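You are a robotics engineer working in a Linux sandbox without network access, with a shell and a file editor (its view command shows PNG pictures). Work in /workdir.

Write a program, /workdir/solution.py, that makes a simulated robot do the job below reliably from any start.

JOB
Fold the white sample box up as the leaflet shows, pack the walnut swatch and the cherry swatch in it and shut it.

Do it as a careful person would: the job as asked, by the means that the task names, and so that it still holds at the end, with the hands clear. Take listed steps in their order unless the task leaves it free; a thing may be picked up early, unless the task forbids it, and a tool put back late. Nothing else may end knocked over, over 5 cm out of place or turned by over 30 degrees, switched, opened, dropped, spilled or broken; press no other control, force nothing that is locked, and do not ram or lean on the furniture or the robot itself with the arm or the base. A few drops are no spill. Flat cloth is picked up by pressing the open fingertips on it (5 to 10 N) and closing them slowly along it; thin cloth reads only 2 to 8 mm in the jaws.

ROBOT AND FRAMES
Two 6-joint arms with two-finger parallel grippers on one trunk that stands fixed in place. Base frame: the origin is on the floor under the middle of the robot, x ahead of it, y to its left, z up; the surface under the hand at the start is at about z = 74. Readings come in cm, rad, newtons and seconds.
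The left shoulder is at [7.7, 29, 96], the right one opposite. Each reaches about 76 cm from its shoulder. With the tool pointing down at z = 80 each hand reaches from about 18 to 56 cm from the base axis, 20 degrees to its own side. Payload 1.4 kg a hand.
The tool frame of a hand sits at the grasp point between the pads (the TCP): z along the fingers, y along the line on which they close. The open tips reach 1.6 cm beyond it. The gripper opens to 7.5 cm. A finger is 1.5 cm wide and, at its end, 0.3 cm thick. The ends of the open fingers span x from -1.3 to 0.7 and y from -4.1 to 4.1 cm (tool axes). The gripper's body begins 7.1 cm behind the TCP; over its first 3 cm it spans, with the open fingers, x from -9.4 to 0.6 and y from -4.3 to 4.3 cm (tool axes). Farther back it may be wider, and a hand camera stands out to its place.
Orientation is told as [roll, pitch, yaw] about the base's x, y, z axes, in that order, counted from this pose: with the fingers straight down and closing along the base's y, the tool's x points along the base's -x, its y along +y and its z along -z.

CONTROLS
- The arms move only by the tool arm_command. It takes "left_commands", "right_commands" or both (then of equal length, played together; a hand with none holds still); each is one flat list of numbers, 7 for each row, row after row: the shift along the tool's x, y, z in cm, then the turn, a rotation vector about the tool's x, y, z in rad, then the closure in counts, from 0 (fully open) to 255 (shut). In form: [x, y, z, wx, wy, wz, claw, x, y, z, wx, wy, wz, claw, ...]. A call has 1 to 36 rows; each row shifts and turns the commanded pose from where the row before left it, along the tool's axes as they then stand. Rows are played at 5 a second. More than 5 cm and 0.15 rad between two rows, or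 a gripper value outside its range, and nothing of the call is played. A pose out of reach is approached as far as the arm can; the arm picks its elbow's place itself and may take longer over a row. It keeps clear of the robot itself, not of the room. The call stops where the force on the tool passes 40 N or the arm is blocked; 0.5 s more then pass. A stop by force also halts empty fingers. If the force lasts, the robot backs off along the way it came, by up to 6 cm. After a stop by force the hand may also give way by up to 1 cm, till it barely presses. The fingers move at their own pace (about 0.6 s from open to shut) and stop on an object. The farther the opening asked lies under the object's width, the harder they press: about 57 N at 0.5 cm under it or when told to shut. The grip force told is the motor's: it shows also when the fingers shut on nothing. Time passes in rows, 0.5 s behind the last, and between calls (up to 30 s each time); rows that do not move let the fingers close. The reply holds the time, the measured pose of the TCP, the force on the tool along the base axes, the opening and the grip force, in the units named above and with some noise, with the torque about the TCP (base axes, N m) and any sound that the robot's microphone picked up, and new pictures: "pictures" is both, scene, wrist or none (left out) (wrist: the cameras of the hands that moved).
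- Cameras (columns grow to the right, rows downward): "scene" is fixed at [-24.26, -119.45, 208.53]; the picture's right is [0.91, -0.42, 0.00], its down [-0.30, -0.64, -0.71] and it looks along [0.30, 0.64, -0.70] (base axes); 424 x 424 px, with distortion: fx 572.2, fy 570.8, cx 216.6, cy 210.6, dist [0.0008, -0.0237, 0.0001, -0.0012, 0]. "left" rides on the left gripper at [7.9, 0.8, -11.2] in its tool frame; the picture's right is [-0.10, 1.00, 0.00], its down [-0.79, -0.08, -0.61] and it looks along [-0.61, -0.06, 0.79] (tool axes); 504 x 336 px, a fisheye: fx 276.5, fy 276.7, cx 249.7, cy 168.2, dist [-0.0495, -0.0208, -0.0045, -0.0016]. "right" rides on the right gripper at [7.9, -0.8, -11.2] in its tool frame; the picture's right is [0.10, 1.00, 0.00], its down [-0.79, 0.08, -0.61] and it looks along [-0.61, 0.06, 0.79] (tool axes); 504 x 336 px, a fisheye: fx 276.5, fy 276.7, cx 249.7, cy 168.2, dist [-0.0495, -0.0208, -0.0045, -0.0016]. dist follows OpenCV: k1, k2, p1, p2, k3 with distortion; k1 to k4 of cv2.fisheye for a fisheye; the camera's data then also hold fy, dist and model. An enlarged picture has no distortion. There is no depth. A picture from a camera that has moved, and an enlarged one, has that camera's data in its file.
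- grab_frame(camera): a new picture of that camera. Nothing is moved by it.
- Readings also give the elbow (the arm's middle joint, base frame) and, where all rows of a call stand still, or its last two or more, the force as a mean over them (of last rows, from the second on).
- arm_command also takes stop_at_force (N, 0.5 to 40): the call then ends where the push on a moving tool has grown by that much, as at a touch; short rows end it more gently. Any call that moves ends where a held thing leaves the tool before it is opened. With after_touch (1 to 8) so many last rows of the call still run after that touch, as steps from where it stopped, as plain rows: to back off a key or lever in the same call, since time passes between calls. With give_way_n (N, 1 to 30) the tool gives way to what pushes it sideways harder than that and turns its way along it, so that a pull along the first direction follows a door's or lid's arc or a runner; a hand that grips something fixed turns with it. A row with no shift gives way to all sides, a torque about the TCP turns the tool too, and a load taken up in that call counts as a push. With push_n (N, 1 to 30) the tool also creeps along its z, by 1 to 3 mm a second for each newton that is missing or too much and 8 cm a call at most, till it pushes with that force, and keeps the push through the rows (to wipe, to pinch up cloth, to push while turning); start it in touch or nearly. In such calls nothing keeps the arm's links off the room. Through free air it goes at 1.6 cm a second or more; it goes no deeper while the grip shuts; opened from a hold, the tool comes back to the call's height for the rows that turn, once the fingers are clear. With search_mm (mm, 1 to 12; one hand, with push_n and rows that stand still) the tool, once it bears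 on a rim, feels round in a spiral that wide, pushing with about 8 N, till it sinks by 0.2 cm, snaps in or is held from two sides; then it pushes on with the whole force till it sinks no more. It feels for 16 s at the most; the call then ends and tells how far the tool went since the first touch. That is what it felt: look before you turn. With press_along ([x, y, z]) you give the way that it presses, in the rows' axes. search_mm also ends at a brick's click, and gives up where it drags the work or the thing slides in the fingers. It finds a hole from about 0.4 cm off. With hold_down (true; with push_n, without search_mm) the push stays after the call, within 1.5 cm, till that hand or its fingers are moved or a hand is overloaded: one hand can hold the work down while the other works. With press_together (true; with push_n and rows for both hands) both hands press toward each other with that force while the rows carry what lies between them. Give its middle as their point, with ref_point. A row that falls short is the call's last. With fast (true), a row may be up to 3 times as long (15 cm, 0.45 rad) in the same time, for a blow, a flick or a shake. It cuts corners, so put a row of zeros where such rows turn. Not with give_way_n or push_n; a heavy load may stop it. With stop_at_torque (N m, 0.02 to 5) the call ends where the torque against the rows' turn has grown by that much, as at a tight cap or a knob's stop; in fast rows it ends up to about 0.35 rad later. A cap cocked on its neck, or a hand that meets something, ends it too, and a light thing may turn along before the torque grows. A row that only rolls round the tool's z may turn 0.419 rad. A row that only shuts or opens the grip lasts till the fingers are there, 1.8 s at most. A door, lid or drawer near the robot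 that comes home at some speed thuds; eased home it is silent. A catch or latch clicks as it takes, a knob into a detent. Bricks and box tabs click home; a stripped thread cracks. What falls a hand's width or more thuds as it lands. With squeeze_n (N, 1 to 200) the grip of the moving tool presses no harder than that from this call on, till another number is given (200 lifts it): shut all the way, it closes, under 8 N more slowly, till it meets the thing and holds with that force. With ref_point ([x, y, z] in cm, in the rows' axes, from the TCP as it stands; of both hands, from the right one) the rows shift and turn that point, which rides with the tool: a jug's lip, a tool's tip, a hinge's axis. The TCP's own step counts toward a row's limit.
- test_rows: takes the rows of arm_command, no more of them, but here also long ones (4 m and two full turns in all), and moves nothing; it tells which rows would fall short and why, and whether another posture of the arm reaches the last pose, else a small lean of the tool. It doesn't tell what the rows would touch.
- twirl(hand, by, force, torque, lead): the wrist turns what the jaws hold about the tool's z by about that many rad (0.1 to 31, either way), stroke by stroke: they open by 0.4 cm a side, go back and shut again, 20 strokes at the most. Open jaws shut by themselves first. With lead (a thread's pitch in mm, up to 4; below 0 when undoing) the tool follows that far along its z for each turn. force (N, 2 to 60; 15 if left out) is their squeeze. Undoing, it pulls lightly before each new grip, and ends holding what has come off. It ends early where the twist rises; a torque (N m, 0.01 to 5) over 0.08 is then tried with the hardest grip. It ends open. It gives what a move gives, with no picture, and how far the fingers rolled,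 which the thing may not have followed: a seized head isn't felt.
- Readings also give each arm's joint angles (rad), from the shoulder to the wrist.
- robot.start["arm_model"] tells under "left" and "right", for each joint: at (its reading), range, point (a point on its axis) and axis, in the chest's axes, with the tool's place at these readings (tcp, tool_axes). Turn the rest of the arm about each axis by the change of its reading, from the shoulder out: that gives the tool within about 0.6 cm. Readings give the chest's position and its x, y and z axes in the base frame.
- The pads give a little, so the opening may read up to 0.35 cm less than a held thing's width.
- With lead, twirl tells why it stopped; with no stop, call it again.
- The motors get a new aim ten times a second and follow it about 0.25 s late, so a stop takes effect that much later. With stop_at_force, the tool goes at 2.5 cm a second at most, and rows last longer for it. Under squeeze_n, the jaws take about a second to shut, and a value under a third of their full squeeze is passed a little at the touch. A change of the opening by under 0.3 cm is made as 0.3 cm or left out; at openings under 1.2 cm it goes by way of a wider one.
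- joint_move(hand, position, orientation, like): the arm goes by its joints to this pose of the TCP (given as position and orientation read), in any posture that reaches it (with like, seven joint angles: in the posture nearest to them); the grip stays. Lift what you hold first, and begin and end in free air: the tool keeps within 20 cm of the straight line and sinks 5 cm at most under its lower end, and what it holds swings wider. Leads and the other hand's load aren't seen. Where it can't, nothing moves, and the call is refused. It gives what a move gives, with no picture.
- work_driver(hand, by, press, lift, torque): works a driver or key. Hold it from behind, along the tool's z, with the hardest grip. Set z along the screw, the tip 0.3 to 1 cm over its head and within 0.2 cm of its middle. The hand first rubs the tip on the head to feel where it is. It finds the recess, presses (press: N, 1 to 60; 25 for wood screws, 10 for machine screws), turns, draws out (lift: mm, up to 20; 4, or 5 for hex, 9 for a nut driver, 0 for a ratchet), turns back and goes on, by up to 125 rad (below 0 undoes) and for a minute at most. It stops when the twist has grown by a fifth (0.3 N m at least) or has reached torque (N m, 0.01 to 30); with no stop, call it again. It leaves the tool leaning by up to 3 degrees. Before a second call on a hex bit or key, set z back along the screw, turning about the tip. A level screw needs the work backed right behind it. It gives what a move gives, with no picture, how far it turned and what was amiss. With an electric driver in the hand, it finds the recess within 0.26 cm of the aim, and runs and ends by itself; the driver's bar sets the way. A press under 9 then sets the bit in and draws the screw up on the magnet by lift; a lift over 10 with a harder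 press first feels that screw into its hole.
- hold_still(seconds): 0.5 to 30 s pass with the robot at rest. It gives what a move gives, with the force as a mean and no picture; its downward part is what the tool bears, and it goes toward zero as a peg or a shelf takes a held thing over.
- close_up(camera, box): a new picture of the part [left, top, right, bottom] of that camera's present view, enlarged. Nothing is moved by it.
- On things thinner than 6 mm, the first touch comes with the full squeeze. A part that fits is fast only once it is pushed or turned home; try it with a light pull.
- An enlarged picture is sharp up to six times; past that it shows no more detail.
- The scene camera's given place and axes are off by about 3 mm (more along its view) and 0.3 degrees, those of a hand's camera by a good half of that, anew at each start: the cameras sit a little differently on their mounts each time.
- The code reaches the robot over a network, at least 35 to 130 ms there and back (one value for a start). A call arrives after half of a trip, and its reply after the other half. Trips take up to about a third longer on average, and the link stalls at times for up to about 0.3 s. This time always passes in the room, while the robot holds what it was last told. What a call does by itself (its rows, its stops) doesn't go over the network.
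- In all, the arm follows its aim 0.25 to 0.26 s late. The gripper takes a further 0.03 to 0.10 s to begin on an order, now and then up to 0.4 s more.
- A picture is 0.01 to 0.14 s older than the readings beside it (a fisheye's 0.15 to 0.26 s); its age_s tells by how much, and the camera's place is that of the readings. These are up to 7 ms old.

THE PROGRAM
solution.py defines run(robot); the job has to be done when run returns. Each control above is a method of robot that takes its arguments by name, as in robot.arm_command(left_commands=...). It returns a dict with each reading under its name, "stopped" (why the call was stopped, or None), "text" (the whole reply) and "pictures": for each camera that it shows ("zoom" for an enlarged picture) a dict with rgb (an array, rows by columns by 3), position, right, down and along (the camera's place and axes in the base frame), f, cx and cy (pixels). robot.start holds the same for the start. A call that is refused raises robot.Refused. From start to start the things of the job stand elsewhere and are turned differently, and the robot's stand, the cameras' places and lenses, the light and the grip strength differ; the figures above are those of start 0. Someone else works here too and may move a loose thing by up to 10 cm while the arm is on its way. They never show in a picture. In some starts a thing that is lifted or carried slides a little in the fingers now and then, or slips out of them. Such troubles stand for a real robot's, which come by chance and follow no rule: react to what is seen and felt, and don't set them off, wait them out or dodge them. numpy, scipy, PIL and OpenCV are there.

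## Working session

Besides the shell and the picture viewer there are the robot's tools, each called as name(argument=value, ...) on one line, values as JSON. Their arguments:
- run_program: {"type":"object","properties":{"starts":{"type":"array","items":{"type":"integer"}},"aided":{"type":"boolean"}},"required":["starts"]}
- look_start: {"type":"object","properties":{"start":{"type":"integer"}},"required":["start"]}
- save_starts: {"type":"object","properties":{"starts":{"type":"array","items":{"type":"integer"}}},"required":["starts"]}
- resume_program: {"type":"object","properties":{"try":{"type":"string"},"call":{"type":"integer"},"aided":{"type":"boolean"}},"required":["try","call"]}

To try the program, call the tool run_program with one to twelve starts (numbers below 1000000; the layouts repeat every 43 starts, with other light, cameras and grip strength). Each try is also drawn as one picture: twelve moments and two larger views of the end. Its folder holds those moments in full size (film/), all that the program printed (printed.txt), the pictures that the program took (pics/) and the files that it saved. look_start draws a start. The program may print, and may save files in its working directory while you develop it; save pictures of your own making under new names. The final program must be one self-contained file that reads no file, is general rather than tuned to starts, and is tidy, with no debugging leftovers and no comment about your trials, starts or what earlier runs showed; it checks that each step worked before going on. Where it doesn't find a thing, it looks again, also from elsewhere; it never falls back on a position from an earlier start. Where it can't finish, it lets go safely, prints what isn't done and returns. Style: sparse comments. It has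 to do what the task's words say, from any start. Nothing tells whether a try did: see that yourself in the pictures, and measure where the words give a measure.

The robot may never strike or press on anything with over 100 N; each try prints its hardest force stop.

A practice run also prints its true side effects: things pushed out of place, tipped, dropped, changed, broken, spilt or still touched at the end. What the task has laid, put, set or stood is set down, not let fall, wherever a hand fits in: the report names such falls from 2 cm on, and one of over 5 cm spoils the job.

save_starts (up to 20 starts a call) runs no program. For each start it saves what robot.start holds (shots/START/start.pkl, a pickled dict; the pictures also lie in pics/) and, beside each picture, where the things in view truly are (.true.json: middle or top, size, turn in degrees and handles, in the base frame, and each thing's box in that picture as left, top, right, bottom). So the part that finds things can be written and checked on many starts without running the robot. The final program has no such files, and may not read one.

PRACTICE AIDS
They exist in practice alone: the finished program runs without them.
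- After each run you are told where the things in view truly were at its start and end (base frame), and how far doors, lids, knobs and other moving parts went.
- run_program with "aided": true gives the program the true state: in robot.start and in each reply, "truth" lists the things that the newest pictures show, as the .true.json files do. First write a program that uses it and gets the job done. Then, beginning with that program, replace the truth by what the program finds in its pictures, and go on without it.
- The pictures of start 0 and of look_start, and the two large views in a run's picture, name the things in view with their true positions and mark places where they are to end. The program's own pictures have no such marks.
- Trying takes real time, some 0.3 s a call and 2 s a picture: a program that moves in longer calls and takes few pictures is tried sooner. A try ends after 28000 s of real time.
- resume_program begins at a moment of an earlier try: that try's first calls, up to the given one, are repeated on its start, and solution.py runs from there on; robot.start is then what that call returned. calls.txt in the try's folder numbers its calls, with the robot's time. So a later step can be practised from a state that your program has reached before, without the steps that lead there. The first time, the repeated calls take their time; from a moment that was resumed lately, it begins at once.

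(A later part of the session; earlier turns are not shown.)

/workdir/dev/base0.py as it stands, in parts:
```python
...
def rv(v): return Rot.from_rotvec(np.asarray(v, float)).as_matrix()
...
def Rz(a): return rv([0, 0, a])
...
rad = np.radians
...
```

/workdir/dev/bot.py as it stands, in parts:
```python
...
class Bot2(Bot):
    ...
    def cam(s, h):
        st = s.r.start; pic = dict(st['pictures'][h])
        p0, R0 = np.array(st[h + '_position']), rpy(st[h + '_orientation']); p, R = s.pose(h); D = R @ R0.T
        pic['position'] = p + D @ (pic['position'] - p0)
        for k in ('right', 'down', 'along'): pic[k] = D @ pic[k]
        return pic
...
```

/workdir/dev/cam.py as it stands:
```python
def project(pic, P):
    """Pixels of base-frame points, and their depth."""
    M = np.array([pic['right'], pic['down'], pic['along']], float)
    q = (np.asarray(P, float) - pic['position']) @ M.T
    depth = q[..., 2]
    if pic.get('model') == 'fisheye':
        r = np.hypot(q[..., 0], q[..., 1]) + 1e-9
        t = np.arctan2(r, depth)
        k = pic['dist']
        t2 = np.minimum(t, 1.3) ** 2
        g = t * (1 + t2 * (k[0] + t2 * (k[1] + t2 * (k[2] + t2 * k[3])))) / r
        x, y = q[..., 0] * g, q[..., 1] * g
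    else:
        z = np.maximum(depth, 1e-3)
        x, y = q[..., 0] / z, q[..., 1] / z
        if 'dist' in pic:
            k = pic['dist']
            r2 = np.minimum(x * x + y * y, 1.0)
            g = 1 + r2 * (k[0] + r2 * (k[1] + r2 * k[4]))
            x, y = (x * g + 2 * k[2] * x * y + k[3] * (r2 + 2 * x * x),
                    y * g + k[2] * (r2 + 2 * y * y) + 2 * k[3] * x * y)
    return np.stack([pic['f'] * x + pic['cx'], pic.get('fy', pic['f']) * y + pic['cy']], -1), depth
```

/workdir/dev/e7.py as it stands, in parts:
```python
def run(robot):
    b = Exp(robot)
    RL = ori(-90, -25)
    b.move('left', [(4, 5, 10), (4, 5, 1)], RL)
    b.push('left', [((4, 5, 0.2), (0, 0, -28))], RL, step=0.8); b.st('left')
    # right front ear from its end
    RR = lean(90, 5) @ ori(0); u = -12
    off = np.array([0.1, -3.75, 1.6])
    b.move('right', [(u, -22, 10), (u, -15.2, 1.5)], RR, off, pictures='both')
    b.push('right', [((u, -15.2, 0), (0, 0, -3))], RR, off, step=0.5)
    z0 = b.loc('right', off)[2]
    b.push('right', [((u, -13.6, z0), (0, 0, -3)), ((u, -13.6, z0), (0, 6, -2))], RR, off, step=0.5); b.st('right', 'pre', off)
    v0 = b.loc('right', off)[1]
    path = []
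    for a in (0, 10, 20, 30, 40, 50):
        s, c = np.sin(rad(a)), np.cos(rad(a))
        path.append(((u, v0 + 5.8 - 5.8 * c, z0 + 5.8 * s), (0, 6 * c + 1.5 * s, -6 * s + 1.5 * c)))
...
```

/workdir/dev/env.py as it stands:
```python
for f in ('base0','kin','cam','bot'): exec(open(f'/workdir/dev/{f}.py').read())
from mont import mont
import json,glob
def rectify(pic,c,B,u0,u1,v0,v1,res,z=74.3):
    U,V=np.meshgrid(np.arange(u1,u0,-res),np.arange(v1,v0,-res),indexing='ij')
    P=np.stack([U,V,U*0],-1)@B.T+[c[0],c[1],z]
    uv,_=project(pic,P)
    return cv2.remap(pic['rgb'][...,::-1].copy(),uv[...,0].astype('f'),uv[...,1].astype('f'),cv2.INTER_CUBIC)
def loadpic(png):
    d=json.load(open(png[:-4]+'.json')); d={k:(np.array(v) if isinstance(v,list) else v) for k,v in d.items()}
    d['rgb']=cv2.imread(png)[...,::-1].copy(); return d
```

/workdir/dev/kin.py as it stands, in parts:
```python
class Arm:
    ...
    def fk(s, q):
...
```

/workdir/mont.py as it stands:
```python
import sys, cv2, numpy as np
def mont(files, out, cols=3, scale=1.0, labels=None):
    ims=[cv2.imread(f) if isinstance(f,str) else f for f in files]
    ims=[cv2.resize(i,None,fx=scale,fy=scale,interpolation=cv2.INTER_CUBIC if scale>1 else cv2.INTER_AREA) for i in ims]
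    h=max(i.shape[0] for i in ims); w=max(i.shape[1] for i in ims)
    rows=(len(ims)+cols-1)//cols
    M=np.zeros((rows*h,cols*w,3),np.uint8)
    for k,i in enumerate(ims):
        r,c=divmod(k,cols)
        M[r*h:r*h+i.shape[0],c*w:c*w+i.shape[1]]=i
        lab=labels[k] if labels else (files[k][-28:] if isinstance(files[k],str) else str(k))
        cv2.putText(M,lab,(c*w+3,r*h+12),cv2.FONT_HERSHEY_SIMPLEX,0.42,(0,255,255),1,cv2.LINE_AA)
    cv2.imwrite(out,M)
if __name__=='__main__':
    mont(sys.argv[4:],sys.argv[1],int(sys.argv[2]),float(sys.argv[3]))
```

```bash
cd /workdir; cat > dev/body.py <<'E'
def hand_balls(half):
    """Balls (x, y, z, r) that cover a hand in its tool frame, for fingers half apart from the middle."""
    out = []
    for sg in (-1, 1):
        for t in np.linspace(0, 1, 5):
            out.append((t, sg * (half + 1.7 * t + 0.1), 1.2 - 6.3 * t, 0.4 + 0.7 * t))
            out.append((-6.9 * t, sg * (half + 2.0 * t + 0.1), 1.2 - 5.8 * t, 0.4 + 0.8 * t))
    out += [(x, y, -6.9, 1.1) for x in (-9.2, -4.4, 0.4) for y in (-5.7, -1.9, 1.9, 5.7)]
    out += [(-4.4, 0, z, 3.0) for z in (-11, -14, -16.5)]
    out += [(3.5, 0, -12.2, 1.2), (6.3, 0, -12.2, 1.2), (9.3, 0, -11.9, 2.3)]
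    return np.array(out)


def arm_balls(arm, q, half):
    p, R, pts, axes = arm.fk(q)
    H = hand_balls(half)
    fore = pts[3] - pts[2]
    knee = pts[2] - 5.8 * np.cross(axes[2], fore) / np.linalg.norm(fore)
    out = pts[4] - pts[5] - axes[5] * ((pts[4] - pts[5]) @ axes[5])
    motor = pts[4] + 3.1 * out / np.linalg.norm(out)
    balls = [np.c_[H[:, :3] @ R.T + p, H[:, 3]]]
    for a, b, n, r in ((pts[3], motor, 3, 3.8), (knee, pts[3], 7, 4.3), (pts[2], knee, 2, 4.5)):
        balls.append(np.c_[np.linspace(a, b, n), np.full(n, r)])
    return np.vstack(balls)


def gap(A, B):
    return float((np.linalg.norm(A[:, None, :3] - B[None, :, :3], axis=2) - A[:, None, 3] - B[None, :, 3]).min())


def slab_gap(A, lo=(-10, -45, 77.8), hi=(17.3, 45, 86.5)):
    d = np.maximum(np.maximum(np.asarray(lo) - A[:, :3], A[:, :3] - np.asarray(hi)), 0)
    return float((np.linalg.norm(d, axis=1) - A[:, 3]).min())
E
cat > /tmp/t.py <<'E'
exec(open('dev/env.py').read())
from scipy.optimize import least_squares
from scipy.ndimage import map_coordinates, gaussian_filter
L=pickle.load(open('runs/005_start8/log.pkl','rb'))
c=np.array([37.5,-1.7,74.3]);B=Rz(rad(-6.6))
# segments with known position: (p,q) card on the left
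segs=[]
def add(p,q):
    segs.append((p,q)); segs.append(((-q[0],q[1]),(-p[0],p[1])))
add((14.37,-7.5),(14.37,7.5)); add((10.3,-13.64),(12.8,-13.64)); add((12.8,13.14),(10.3,13.14)); add((12.8,17.5),(12.8,25.5)); add((7,32),(0,32)); add((4.2,-18.18),(6.6,-18.18))
def fit(pics,x,rngs):
    for rng in rngs:
        obs=[]
        for pic in pics:
            g=gaussian_filter(pic['rgb'][...,2].astype(float),0.8)
            for p,q in segs:
                p,q=np.array(p),np.array(q); P=np.linspace(p,q,int(np.linalg.norm(q-p)*2)+2); t=(q-p)/np.linalg.norm(q-p); n=np.array([t[1],-t[0]])
                for a in P:
                    s=np.arange(-rng,rng,0.02); Q=np.c_[a+s[:,None]*n,0*s]
                    uv,_=project(pic,W(x,Q))
                    if uv.min()<2 or uv.max()>501: continue
                    v=map_coordinates(g,[uv[:,1],uv[:,0]],order=1)
                    if v.min()<45 and rng>0.5: continue
                    k=np.argmin(np.gradient(v)); 
                    if np.gradient(v)[k]>-3: continue
                    obs.append((pic,uv[k],a,n))
        def res(x):
            out=[]
            for pic,uv,a,n in obs:
                d=pic['along']+(uv[0]-pic['cx'])/pic['f']*pic['right']+(uv[1]-pic['cy'])/pic['f']*pic['down']
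                R=rv(x[:3])@B; o=R.T@(pic['position']-c-x[3:]); d=R.T@d; h=o-d*o[2]/d[2]
                out.append((h[:2]-a)@n)
            return np.r_[out,x[:3]*0.5,x[3:]*0.02]
        r=least_squares(res,x,loss='soft_l1',f_scale=0.03); x=r.x
    print(len(obs),np.std(r.fun),np.degrees(x[:3]),x[3:]); return x
def W(x,Q): return Q@(rv(x[:3])@B).T+c+x[3:]
P=[r['pictures']['zoom'] for r in L]
xr=fit(P[:4],np.array([0,0,0.05,-0.8,1.2,0]),[1.6,0.8,0.4,0.2]); xl=fit(P[4:8],np.zeros(6),[1.2,0.6,0.3,0.2])
def rect(pic,x,u0,u1,v0,v1,res=0.02):
    U,V=np.meshgrid(np.arange(u1,u0,-res),np.arange(v1,v0,-res),indexing='ij')
    uv,_=project(pic,W(x,np.stack([U,V,U*0],-1)))
    im=cv2.remap(pic['rgb'][...,::-1].copy(),uv[...,0].astype('f'),uv[...,1].astype('f'),cv2.INTER_CUBIC)
    for u in range(int(np.ceil(u0)),int(u1)+1):
        y=int((u1-u)/res); im[y:y+1,::5]=(255,0,0); cv2.putText(im,str(u),(0,y),0,0.4,(255,0,0))
    for v in range(int(np.ceil(v0)),int(v1)+1):
        y=int((v1-v)/res); im[::5,y:y+1]=(255,0,0); cv2.putText(im,str(v),(y,im.shape[0]-3),0,0.4,(255,0,0))
    return im
a=rect(P[2],xr,2.5,15,-19,-6.5); b=rect(P[6],xl,2.5,15,6.5,19); d=rect(P[7],xl,2.5,15,20,32.5)
e=rect(P[1],xr,-15,-2.5,-19,-6.5); f=rect(P[4],xl,-15,-2.5,6.5,19); g=rect(P[5],xl,-15,-2.5,20,32.5)
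mont([d,b,a,g,f,e],'view/a.png',3,1)
E
python3 - < /tmp/t.py
```

```text
135 0.04734750566791348 [ 2.82 -2.02  3.16] [-1.    0.8   0.68]
163 0.06480708644940539 [-0.63  0.05  0.73] [-0.13 -0.43  0.08]
```

View /workdir/view/a.png

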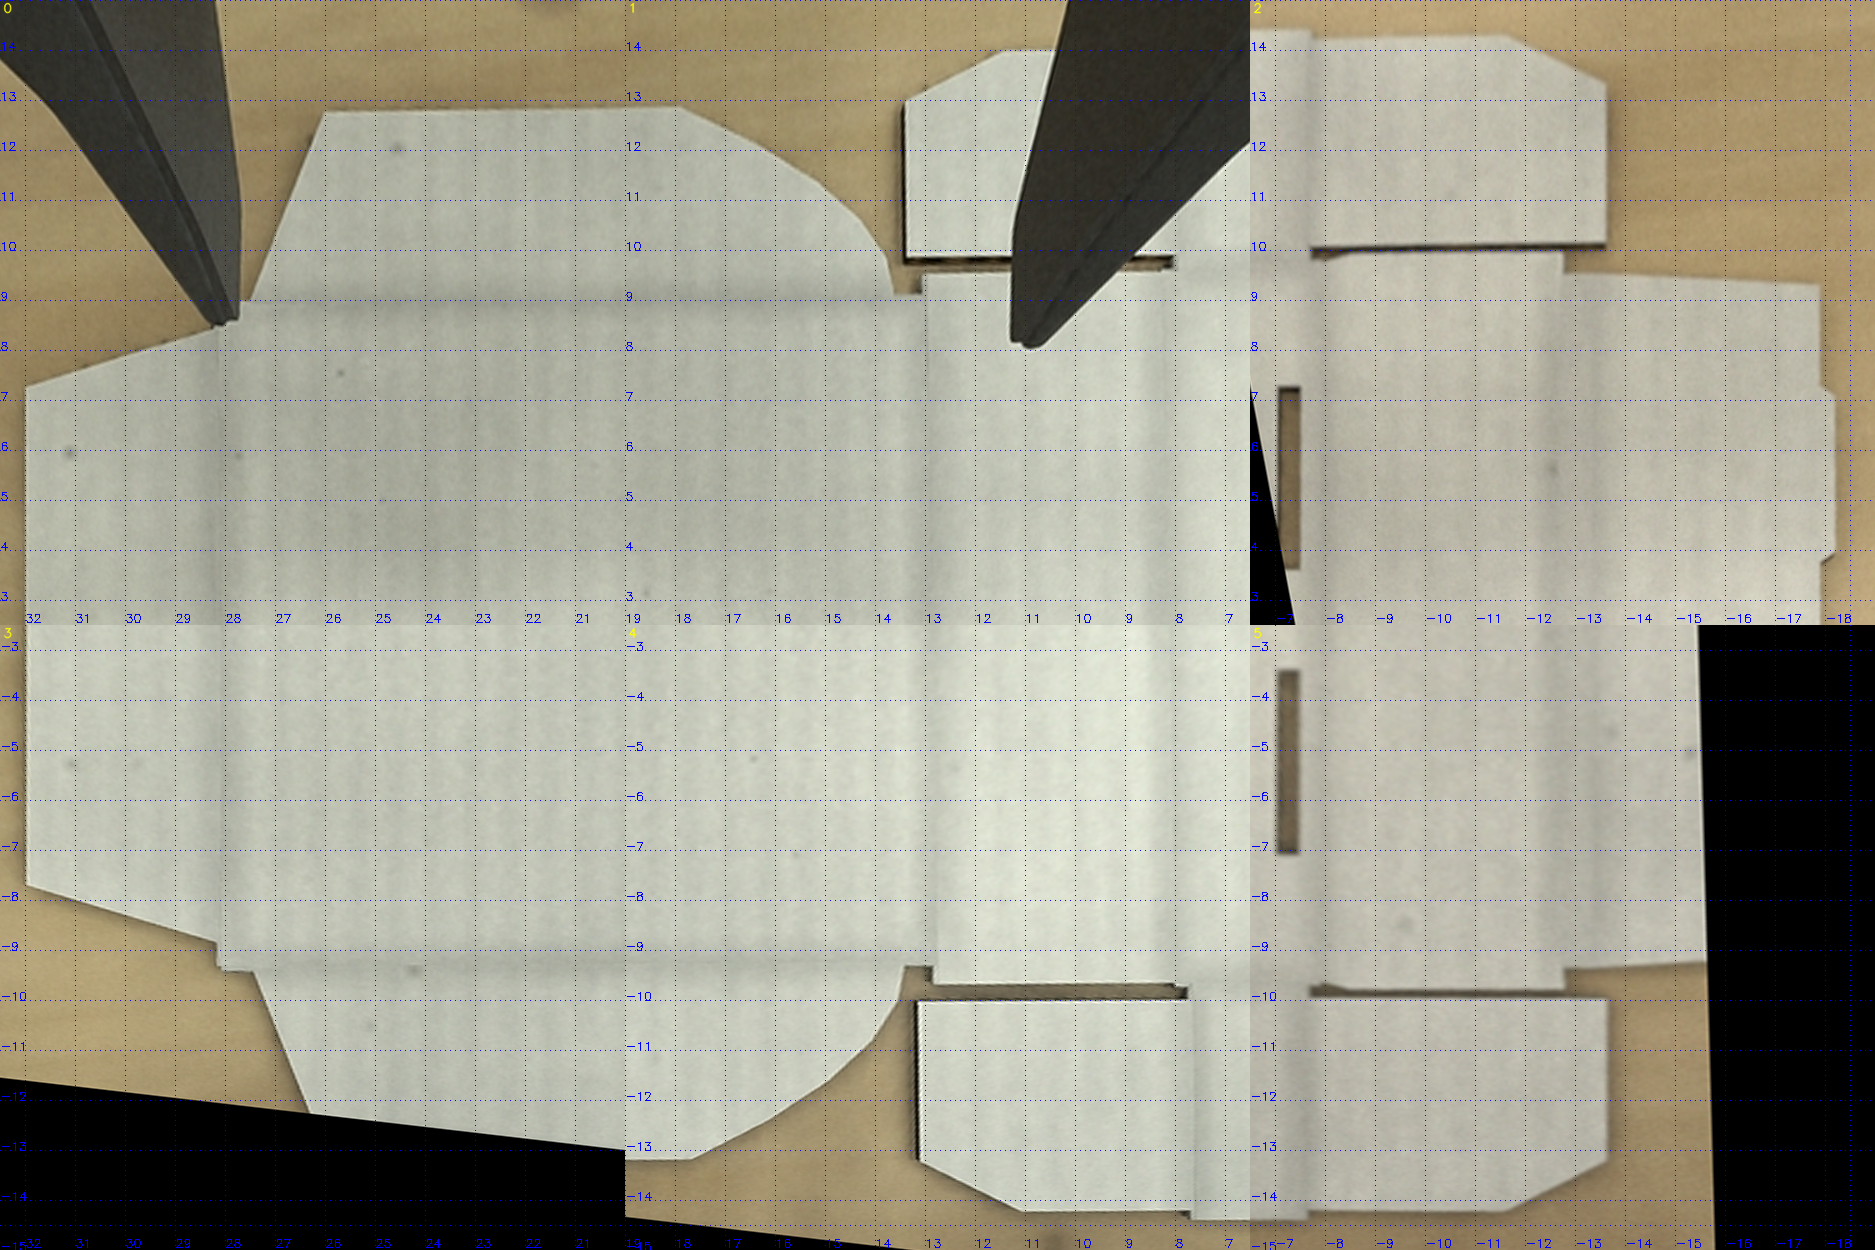

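```bash
cd /workdir && ls -la . dev && cat mk.sh
```

```text
.:
total 56
drwxr-xr-x  8 agent agent  4096 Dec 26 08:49 .
drwxr-xr-x 22 root  root   4096 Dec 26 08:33 ..
drwxr-xr-x  2 agent agent  4096 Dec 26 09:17 dev
-rw-r--r--  1 agent agent    69 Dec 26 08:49 mk.sh
-rw-r--r--  1 agent agent   834 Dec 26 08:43 mont.py
drwxr-xr-x  2 agent agent  4096 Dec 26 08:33 pics
drwxr-xr-x 13 agent agent  4096 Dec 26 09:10 runs
drwxr-xr-x 42 agent agent  4096 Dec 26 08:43 shots
-rw-r--r--  1 agent agent 12069 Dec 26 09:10 solution.py
drwxr-xr-x  3 agent agent  4096 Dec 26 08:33 start0
drwxr-xr-x  2 agent agent  4096 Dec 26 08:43 view

dev:
total 68
drwxr-xr-x 2 agent agent 4096 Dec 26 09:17 .
drwxr-xr-x 8 agent agent 4096 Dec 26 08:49 ..
-rw-r--r-- 1 agent agent 2106 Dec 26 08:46 base0.py
-rw-r--r-- 1 agent agent 1525 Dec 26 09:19 body.py
-rw-r--r-- 1 agent agent 4869 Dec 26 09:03 bot.py
-rw-r--r-- 1 agent agent 1019 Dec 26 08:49 cam.py
-rw-r--r-- 1 agent agent 1112 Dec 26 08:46 e1.py
-rw-r--r-- 1 agent agent 1098 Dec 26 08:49 e2.py
-rw-r--r-- 1 agent agent 1529 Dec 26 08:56 e3.py
-rw-r--r-- 1 agent agent  732 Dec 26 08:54 e4.py
-rw-r--r-- 1 agent agent 1751 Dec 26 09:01 e5.py
-rw-r--r-- 1 agent agent 1273 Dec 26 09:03 e6.py
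-rw-r--r-- 1 agent agent 1886 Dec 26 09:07 e7.py
-rw-r--r-- 1 agent agent 2272 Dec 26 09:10 e8.py
-rw-r--r-- 1 agent agent  609 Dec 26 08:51 env.py
-rw-r--r-- 1 agent agent 1803 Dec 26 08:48 kin.py
cat dev/base0.py dev/kin.py dev/cam.py dev/bot.py "$@" > solution.py
```

```bash
cd /workdir && cat dev/base0.py dev/kin.py dev/cam.py dev/bot.py dev/body.py dev/env.py
```

```text
import numpy as np, cv2, pickle
from scipy.spatial.transform import Rotation as Rot
np.set_printoptions(precision=2, suppress=True, linewidth=160)
DOWN = np.diag([-1.0, 1.0, -1.0])
def rv(v): return Rot.from_rotvec(np.asarray(v, float)).as_matrix()
def rvec(R): return Rot.from_matrix(R).as_rotvec()
def Rz(a): return rv([0, 0, a])
def rpy(o): return Rot.from_euler('xyz', o).as_matrix() @ DOWN
def torpy(R): return Rot.from_matrix(R @ DOWN).as_euler('xyz')
rad = np.radians
class Bot:
    def __init__(s, robot):
        s.r = robot; s.last = robot.start
        s.cmd = {h: s.pose(h) for h in ('left', 'right')}
        s.claw = {'left': 0, 'right': 0}
    def pose(s, h):
        return np.array(s.last[h + '_position'], float), rpy(s.last[h + '_orientation'])
    def rows(s, h, pts, step=2.5, turn=0.12):
        p, R = s.cmd[h]; out = []
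        for q, Q in pts:
            q = np.asarray(q, float); w = rvec(R.T @ Q)
            n = max(1, int(np.ceil(max(np.linalg.norm(q - p) / step, np.linalg.norm(w) / turn))))
            d = (q - p) / n
            for i in range(n):
                out.append([*(R.T @ d), *(w / n), s.claw[h]]); R = R @ rv(w / n)
            p, R = q, Q
        s.cmd[h] = (p, R)
        return out
    def go(s, h, pts, step=2.5, turn=0.12, wait=0, **kw):
        rows = s.rows(h, pts, step, turn) + [[0] * 6 + [s.claw[h]]] * wait
        for i in range(0, len(rows), 36):
            s.last = s.r.arm_command(**{h + '_commands': [float(x) for r in rows[i:i + 36] for x in r]}, **kw)
            if s.last['stopped']: print('STOP', s.last['stopped'])
        return s.last
    def show(s, h, tag=''):
        p, R = s.pose(h); q, Q = s.cmd[h]
        print(tag, h, 't', s.last['time_s'], 'p', p, 'err', p - q, 'rot', np.degrees(rvec(R @ Q.T)), 'F', s.last[h + '_wrist_force'], 'w', s.last[h + '_gripper_width'], 'q', np.array(s.last[h + '_joint angles']))
def truth(rep):
    return {t['name'].replace('white sample box ', ''): t for t in rep.get('truth', [])}
def angles(rep):
    return {n: t['now'] for n, t in truth(rep).items() if 'now' in t and abs(t['now']) > 0.4}
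class Arm:
    """Kinematics of one arm, from the start's arm model."""
    def __init__(s, start, hand):
        m = start['arm_model'][hand]
        keep = [i for i, a in enumerate(m['axis']) if np.linalg.norm(a) > 0.5]
        C = np.array(start['chest axes'], float).T
        o = np.array(start['chest position'], float)
        s.keep = keep
        s.at = np.array(m['at'])[keep]
        s.lim = np.array(m['range'])[keep]
        s.point = np.array(m['point'])[keep] @ C.T + o
        s.axis = np.array(m['axis'])[keep] @ C.T
        s.axis /= np.linalg.norm(s.axis, axis=1)[:, None]
        s.tcp = C @ m['tcp'] + o
        U, _, V = np.linalg.svd(C @ np.array(m['tool_axes']).T)
        s.R = U @ V
        s.K = [np.array([[0, -a[2], a[1]], [a[2], 0, -a[0]], [-a[1], a[0], 0]]) for a in s.axis]
        s.K2 = [k @ k for k in s.K]

    def fk(s, q):
        R, t = np.eye(3), np.zeros(3)
        pts, axes = np.empty((6, 3)), np.empty((6, 3))
        for i, d in enumerate(q - s.at):
            pts[i], axes[i] = R @ s.point[i] + t, R @ s.axis[i]
            R = R @ (np.eye(3) + np.sin(d) * s.K[i] + (1 - np.cos(d)) * s.K2[i])
            t = pts[i] - R @ s.point[i]
        return R @ s.tcp + t, R @ s.R, pts, axes

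    def ik(s, p, R, q=None):
        q = (s.at if q is None else q).copy()
        for _ in range(40):
            a, A, pts, axes = s.fk(q)
            e = np.r_[p - a, 20 * rvec(R @ A.T)]
            if e @ e < 1e-4:
                return q
            J = np.vstack([np.cross(axes, a - pts).T, 20 * axes.T])
            d = np.linalg.solve(J.T @ J + 0.3 * np.eye(6), J.T @ e)
            q += d * min(1, 0.5 / np.abs(d).max())
        return None

    def margin(s, q):
        return -1.0 if q is None else float(min((q - s.lim[:, 0]).min(), (s.lim[:, 1] - q).min()))
def project(pic, P):
    """Pixels of base-frame points, and their depth."""
    M = np.array([pic['right'], pic['down'], pic['along']], float)
    q = (np.asarray(P, float) - pic['position']) @ M.T
    depth = q[..., 2]
    if pic.get('model') == 'fisheye':
        r = np.hypot(q[..., 0], q[..., 1]) + 1e-9
        t = np.arctan2(r, depth)
        k = pic['dist']
        t2 = np.minimum(t, 1.3) ** 2
        g = t * (1 + t2 * (k[0] + t2 * (k[1] + t2 * (k[2] + t2 * k[3])))) / r
        x, y = q[..., 0] * g, q[..., 1] * g
    else:
        z = np.maximum(depth, 1e-3)
        x, y = q[..., 0] / z, q[..., 1] / z
        if 'dist' in pic:
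            k = pic['dist']
            r2 = np.minimum(x * x + y * y, 1.0)
            g = 1 + r2 * (k[0] + r2 * (k[1] + r2 * k[4]))
            x, y = (x * g + 2 * k[2] * x * y + k[3] * (r2 + 2 * x * x),
                    y * g + k[2] * (r2 + 2 * y * y) + 2 * k[3] * x * y)
    return np.stack([pic['f'] * x + pic['cx'], pic.get('fy', pic['f']) * y + pic['cy']], -1), depth
TIP = np.array([0.3, 0, 1.6])
def ori(yaw=0, pitch=0, roll=0):
    """yaw about z; then pitch about own y (neg: fingers away from camera side), roll about own x."""
    return Rz(rad(yaw)) @ rv([0, rad(pitch), 0]) @ rv([rad(roll), 0, 0]) @ DOWN
def lean(az, t):
    """Rotation that leans the fingers toward azimuth az by t."""
    a = rad(az); return rv(rad(t) * np.array([np.sin(a), -np.cos(a), 0]))
class Bot2(Bot):
    def __init__(s, robot):
        Bot.__init__(s, robot)
        s.arm = {h: Arm(robot.start, h) for h in ('left', 'right')} if 'arm_model' in robot.start else None
        s.log = []; s.trace = []
    def q(s, h): return np.array(s.last[h + '_joint angles'])[[0, 1, 3, 4, 5, 6]]
    def send(s, rows, **kw):
        n = max(len(r) for r in rows.values())
        for h in rows: rows[h] = rows[h] + [[0] * 6 + [s.claw[h]]] * (n - len(rows[h]))
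        pics = kw.pop('pictures', None)
        for i in range(0, n, 36):
            k = dict(kw)
            if pics and i + 36 >= n: k['pictures'] = pics
            s.last = s.r.arm_command(**{h + '_commands': [float(x) for r in rows[h][i:i + 36] for x in r] for h in rows}, **k)
            s.trace.append(({k: v for k, v in s.last.items() if k not in ('pictures', 'text')}, dict(s.cmd), i + 36 >= n))
            odd = [l for l in s.last['text'].split('\n') if not l.startswith(('time_s', 'left_', 'right_', 'chest', 'left joints', 'right joints'))]
            if odd: print('   !!', ' | '.join(odd)[:400])
            if s.last['stopped'] or 'out of reach' in s.last['text']:
                for h in rows: s.cmd[h] = s.pose(h)
                break
        return s.last
    def go(s, h, pts, step=2.5, turn=0.12, wait=0, **kw):
        return s.send({h: s.rows(h, pts, step, turn) + [[0] * 6 + [s.claw[h]]] * wait}, **kw)
    def tip(s, h, pts, R=None, off=TIP, **kw):
        out = []
        for p in pts:
            if isinstance(p, tuple): p, Q = p
            else: Q = s.cmd[h][1] if R is None else R
            out.append((np.asarray(p) - Q @ off, Q))
        return s.go(h, out, **kw)
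    def tippos(s, h, off=TIP):
        p, R = s.pose(h); return p + R @ off
    def grip(s, h, c, **kw):
        s.claw[h] = c; return s.go(h, [s.cmd[h]], wait=2, **kw)
    def zoom(s, cam, P, r):
        pic = s.r.start['pictures']['scene'] if cam == 'scene' else s.cam(cam)
        uv, d = project(pic, P); w = r * pic['f'] / d
        H, W = pic['rgb'].shape[:2]
        bx = [max(0, uv[0] - w), max(0, uv[1] - w), min(W, uv[0] + w), min(H, uv[1] + w)]
        rep = s.r.close_up(camera=cam, box=[int(x) for x in bx]); s.log.append(rep); return rep
    def cam(s, h):
        st = s.r.start; pic = dict(st['pictures'][h])
        p0, R0 = np.array(st[h + '_position']), rpy(st[h + '_orientation']); p, R = s.pose(h); D = R @ R0.T
        pic['position'] = p + D @ (pic['position'] - p0)
        for k in ('right', 'down', 'along'): pic[k] = D @ pic[k]
        return pic
KP = np.array([80, 80, 80, 10, 10, 10.]) * 100
def loaded(arm, p, R, F, at):
    """Command that leaves the tool at (p, R) while it pushes with F at the point at."""
    q = arm.ik(p, R)
    _, _, pts, axes = arm.fk(q)
    tau = np.cross(axes, at - pts) @ F
    return arm.fk(q + tau / KP)[:2]
def boxR(T):
    a = [t['axis'] for n, t in T.items() if n in ('lid', 'back wall')]
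    d = np.array(T['lid' if 'lid' in T else 'back wall']['pivot']) - T['inner wall' if 'inner wall' in T else 'front wall']['pivot']
    return Rz(np.arctan2(d[1], d[0]) - np.pi / 2)
class Exp(Bot2):
    def __init__(s, robot):
        Bot2.__init__(s, robot)
        s.T = truth(robot.start); s.frame(robot.start)
    def frame(s, rep):
        T = truth(rep); box = T['white sample box']
        s.c = np.array([*box['centre'][:2], 74.0])
        try: s.B = boxR(T)
        except KeyError: s.B = Rz(rad(box['yaw']))
    def at(s, u, v, z): return s.c + s.B @ [u, v, z]
    def loc(s, h, off=TIP): return s.B.T @ (s.tippos(h, off) - s.c)
    def st(s, h, tag='', off=TIP):
        t = truth(s.last).get('white sample box')
        a = ' '.join(''.join(w[0] for w in k.split()).upper() + ('L' if k == 'lid' else '') + '=%.0f' % v for k, v in sorted(angles(s.last).items()) if abs(v) > 1.5)
        print(tag, h[0], s.loc(h, off).round(1), 'F', np.round(s.B.T @ s.last[h + '_wrist_force']).astype(int), a, t and (*t['centre'][:2], t['yaw'], t['tilt']))
    def push(s, h, path, R, off=TIP, **kw):
        pts = []
        for item in path:
            P, F = s.at(*item[0]), np.array(item[1], float)
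            Q = item[2] if len(item) > 2 else R
            pts.append(loaded(s.arm[h], P - s.B @ Q @ off, s.B @ Q, s.B @ F, P))
        return s.go(h, pts, **kw)
    def move(s, h, path, R, off=TIP, **kw):
        return s.tip(h, [s.at(*p) for p in path], s.B @ R, off, **kw)
    def save(s): pickle.dump((s.trace, s.log), open('log.pkl', 'wb'))
def hand_balls(half):
    """Balls (x, y, z, r) that cover a hand in its tool frame, for fingers half apart from the middle."""
    out = []
    for sg in (-1, 1):
        for t in np.linspace(0, 1, 5):
            out.append((t, sg * (half + 1.7 * t + 0.1), 1.2 - 6.3 * t, 0.4 + 0.7 * t))
            out.append((-6.9 * t, sg * (half + 2.0 * t + 0.1), 1.2 - 5.8 * t, 0.4 + 0.8 * t))
    out += [(x, y, -6.9, 1.1) for x in (-9.2, -4.4, 0.4) for y in (-5.7, -1.9, 1.9, 5.7)]
    out += [(-4.4, 0, z, 3.0) for z in (-11, -14, -16.5)]
    out += [(3.5, 0, -12.2, 1.2), (6.3, 0, -12.2, 1.2), (9.3, 0, -11.9, 2.3)]
    return np.array(out)


def arm_balls(arm, q, half):
    p, R, pts, axes = arm.fk(q)
    H = hand_balls(half)
    fore = pts[3] - pts[2]
    knee = pts[2] - 5.8 * np.cross(axes[2], fore) / np.linalg.norm(fore)
    out = pts[4] - pts[5] - axes[5] * ((pts[4] - pts[5]) @ axes[5])
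    motor = pts[4] + 3.1 * out / np.linalg.norm(out)
    balls = [np.c_[H[:, :3] @ R.T + p, H[:, 3]]]
    for a, b, n, r in ((pts[3], motor, 3, 3.8), (knee, pts[3], 7, 4.3), (pts[2], knee, 2, 4.5)):
        balls.append(np.c_[np.linspace(a, b, n), np.full(n, r)])
    return np.vstack(balls)


def gap(A, B):
    return float((np.linalg.norm(A[:, None, :3] - B[None, :, :3], axis=2) - A[:, None, 3] - B[None, :, 3]).min())


def slab_gap(A, lo=(-10, -45, 77.8), hi=(17.3, 45, 86.5)):
    d = np.maximum(np.maximum(np.asarray(lo) - A[:, :3], A[:, :3] - np.asarray(hi)), 0)
    return float((np.linalg.norm(d, axis=1) - A[:, 3]).min())
for f in ('base0','kin','cam','bot'): exec(open(f'/workdir/dev/{f}.py').read())
from mont import mont
import json,glob
def rectify(pic,c,B,u0,u1,v0,v1,res,z=74.3):
    U,V=np.meshgrid(np.arange(u1,u0,-res),np.arange(v1,v0,-res),indexing='ij')
    P=np.stack([U,V,U*0],-1)@B.T+[c[0],c[1],z]
    uv,_=project(pic,P)
    return cv2.remap(pic['rgb'][...,::-1].copy(),uv[...,0].astype('f'),uv[...,1].astype('f'),cv2.INTER_CUBIC)
def loadpic(png):
    d=json.load(open(png[:-4]+'.json')); d={k:(np.array(v) if isinstance(v,list) else v) for k,v in d.items()}
    d['rgb']=cv2.imread(png)[...,::-1].copy(); return d
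```

View /workdir/start0/pics/000_scene.png

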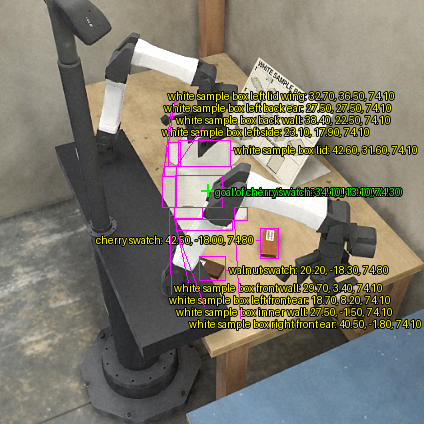

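```bash
cd /workdir && cat dev/e7.py; ls runs runs/013_start11 view; cat shots/11/pics/*scene.true.json | python3 -c "
import json,sys
d=json.load(sys.stdin)
for t in (d if isinstance(d,list) else d.get('things',d)): print(t)"
```

```text
def run(robot):
    b = Exp(robot)
    RL = ori(-90, -25)
    b.move('left', [(4, 5, 10), (4, 5, 1)], RL)
    b.push('left', [((4, 5, 0.2), (0, 0, -28))], RL, step=0.8); b.st('left')
    # right front ear from its end
    RR = lean(90, 5) @ ori(0); u = -12
    off = np.array([0.1, -3.75, 1.6])
    b.move('right', [(u, -22, 10), (u, -15.2, 1.5)], RR, off, pictures='both')
    b.push('right', [((u, -15.2, 0), (0, 0, -3))], RR, off, step=0.5)
    z0 = b.loc('right', off)[2]
    b.push('right', [((u, -13.6, z0), (0, 0, -3)), ((u, -13.6, z0), (0, 6, -2))], RR, off, step=0.5); b.st('right', 'pre', off)
    v0 = b.loc('right', off)[1]
    path = []
    for a in (0, 10, 20, 30, 40, 50):
        s, c = np.sin(rad(a)), np.cos(rad(a))
        path.append(((u, v0 + 5.8 - 5.8 * c, z0 + 5.8 * s), (0, 6 * c + 1.5 * s, -6 * s + 1.5 * c)))
    b.push('right', path, RR, off, step=2); b.st('right', 'up', off)
    b.zoom('right', b.at(-12, -10, 1), 6)
    b.move('right', [(u, -17, z0 + 3)], RR, off); b.st('right', 'back', off)
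    b.move('right', [(u, -17, 10)], RR, off)
    # near side
    RR = lean(0, 5) @ ori(90); v = -3
    off = np.array([0.1, 3.75, 1.6])
    b.move('right', [(-16, -14, 10), (-16, v, 10), (-16, v, 1.5)], RR, off)
    b.push('right', [((-16, v, 0), (0, 0, -3))], RR, off, step=0.5)
    z0 = b.loc('right', off)[2]
    b.push('right', [((-14.4, v, z0), (0, 0, -3)), ((-14.4, v, z0), (11, 0, -2))], RR, off, step=0.5); b.st('right', 'pre', off)
    u0 = b.loc('right', off)[0]
    path = []
    for a in (0, 15, 30, 45):
        s, c = np.sin(rad(a)), np.cos(rad(a))
        path.append(((u0 + 4.7 - 4.7 * c, v, z0 + 4.7 * s), (11 * c + 3 * s, 0, -11 * s + 3 * c)))
    b.push('right', path, RR, off, step=3); b.st('right', 'up', off)
    b.zoom('right', b.at(-12, v, 1), 6)
    b.move('right', [(-16, v, z0 + 2.5)], RR, off); b.st('right', 'back', off)
    b.save()
runs:
003_start4
004_start8
005_start8
006_start8
007_start8
008_start11
009_start11
010_start11
011_start11
012_start11
013_start11

runs/013_start11:
calls.txt
film
film.png
log.pkl
pics
printed.txt
solution.py

view:
a.png
b.png
{'name': 'white sample box', 'centre': [41.9, 12.7, 74.1], 'size': [19.3, 16.3, 0.3], 'yaw': -3.0, 'tilt': 0, 'foot_top_z': [74.0, 74.3], 'box': [189, 204, 290, 280]}
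{'name': 'walnut swatch', 'centre': [37.3, -25.7, 74.8], 'size': [11.0, 4.8, 1.7], 'yaw': -38.0, 'tilt': 0, 'foot_top_z': [74.0, 75.7], 'box': [309, 147, 321, 162]}
{'name': 'white sample box inside', 'top': [41.9, 12.9, 74.3], 'size': [16.6, 12.6], 'yaw': -3.0}
{'name': 'cherry swatch', 'centre': [58.8, -20.7, 74.8], 'size': [11.0, 4.8, 1.7], 'yaw': 63.0, 'tilt': 0, 'foot_top_z': [74.0, 75.7], 'box': [208, 126, 247, 153]}
{'name': 'white sample box left side', 'centre': [29.9, 13.2, 74.1], 'moves': 'turns', 'axis': [0.04, 1.0, 0.0], 'pivot': [32.3, 13.1, 74.1], 'now': 0.0, 'shut_open': [90.0, 0.0], 'box': [267, 230, 308, 287]}
{'name': 'white sample box left front ear', 'centre': [29.5, 2.5, 74.1], 'handles': [[30.3, 0.2, 74.1]], 'moves': 'turns', 'axis': [-1.0, 0.04, 0.0], 'pivot': [29.5, 5.4, 74.1], 'now': -0.0, 'shut_open': [90.0, 0.0], 'box': [291, 214, 312, 236]}
{'name': 'white sample box left back ear', 'centre': [30.4, 23.7, 74.1], 'handles': [[31.5, 25.6, 74.1]], 'moves': 'turns', 'axis': [1.0, -0.04, 0.0], 'pivot': [30.2, 21.0, 74.1], 'now': 0.0, 'shut_open': [90.0, 0.0], 'box': [259, 280, 285, 306]}
{'name': 'white sample box front wall', 'centre': [41.5, 2.2, 74.1], 'moves': 'turns', 'axis': [-1.0, 0.04, 0.0], 'pivot': [41.6, 4.5, 74.1], 'now': -0.0, 'shut_open': [90.0, 0.0], 'box': [219, 192, 297, 229]}
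{'name': 'white sample box back wall', 'centre': [42.4, 23.2, 74.1], 'moves': 'turns', 'axis': [1.0, -0.04, 0.0], 'pivot': [42.3, 20.8, 74.1], 'now': -0.0, 'shut_open': [90.0, 0.0], 'box': [180, 250, 266, 297]}
{'name': 'white sample box wall top', 'centre': [41.3, -0.5, 74.1], 'moves': 'turns', 'axis': [-1.0, 0.04, 0.0], 'pivot': [41.3, -0.2, 74.1], 'now': -0.0, 'shut_open': [90.0, 0.0], 'box': [228, 192, 296, 216]}
{'name': 'white sample box inner wall', 'centre': [41.2, -3.2, 74.1], 'handles': [[41.1, -4.7, 74.1]], 'moves': 'turns', 'axis': [-1.0, 0.04, 0.0], 'pivot': [41.3, -0.8, 74.1], 'now': 0.0, 'shut_open': [90.0, 0.0], 'box': [229, 181, 300, 214]}
{'name': 'white sample box left lid wing', 'centre': [31.9, 34.0, 74.1], 'handles': [[30.6, 35.1, 74.1]], 'moves': 'turns', 'axis': [0.04, 1.0, 0.0], 'pivot': [33.7, 33.6, 74.1], 'now': 0.0, 'shut_open': [90.0, 0.0], 'box': [228, 298, 265, 358]}
{'name': 'white sample box right side', 'centre': [53.9, 12.1, 74.1], 'moves': 'turns', 'axis': [-0.04, -1.0, 0.0], 'pivot': [51.6, 12.3, 74.1], 'now': 0.0, 'shut_open': [90.0, 0.0], 'box': [173, 199, 218, 249]}
{'name': 'white sample box lid', 'centre': [42.8, 33.2, 74.1], 'moves': 'turns', 'axis': [1.0, -0.04, 0.0], 'pivot': [42.5, 25.5, 74.1], 'now': 0.0, 'shut_open': [90.0, 0.0], 'box': [146, 266, 256, 359]}
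{'name': 'white sample box right front ear', 'centre': [53.4, 1.4, 74.1], 'handles': [[52.9, -0.8, 74.1]], 'moves': 'turns', 'axis': [-1.0, 0.04, 0.0], 'pivot': [53.6, 4.3, 74.1], 'now': -0.0, 'shut_open': [90.0, 0.0], 'box': [203, 187, 227, 205]}
{'name': 'white sample box right back ear', 'centre': [54.4, 22.6, 74.1], 'handles': [[54.0, 24.6, 74.1]], 'moves': 'turns', 'axis': [1.0, -0.04, 0.0], 'pivot': [54.3, 20.0, 74.1], 'now': 0.0, 'shut_open': [90.0, 0.0], 'box': [166, 243, 189, 266]}
```

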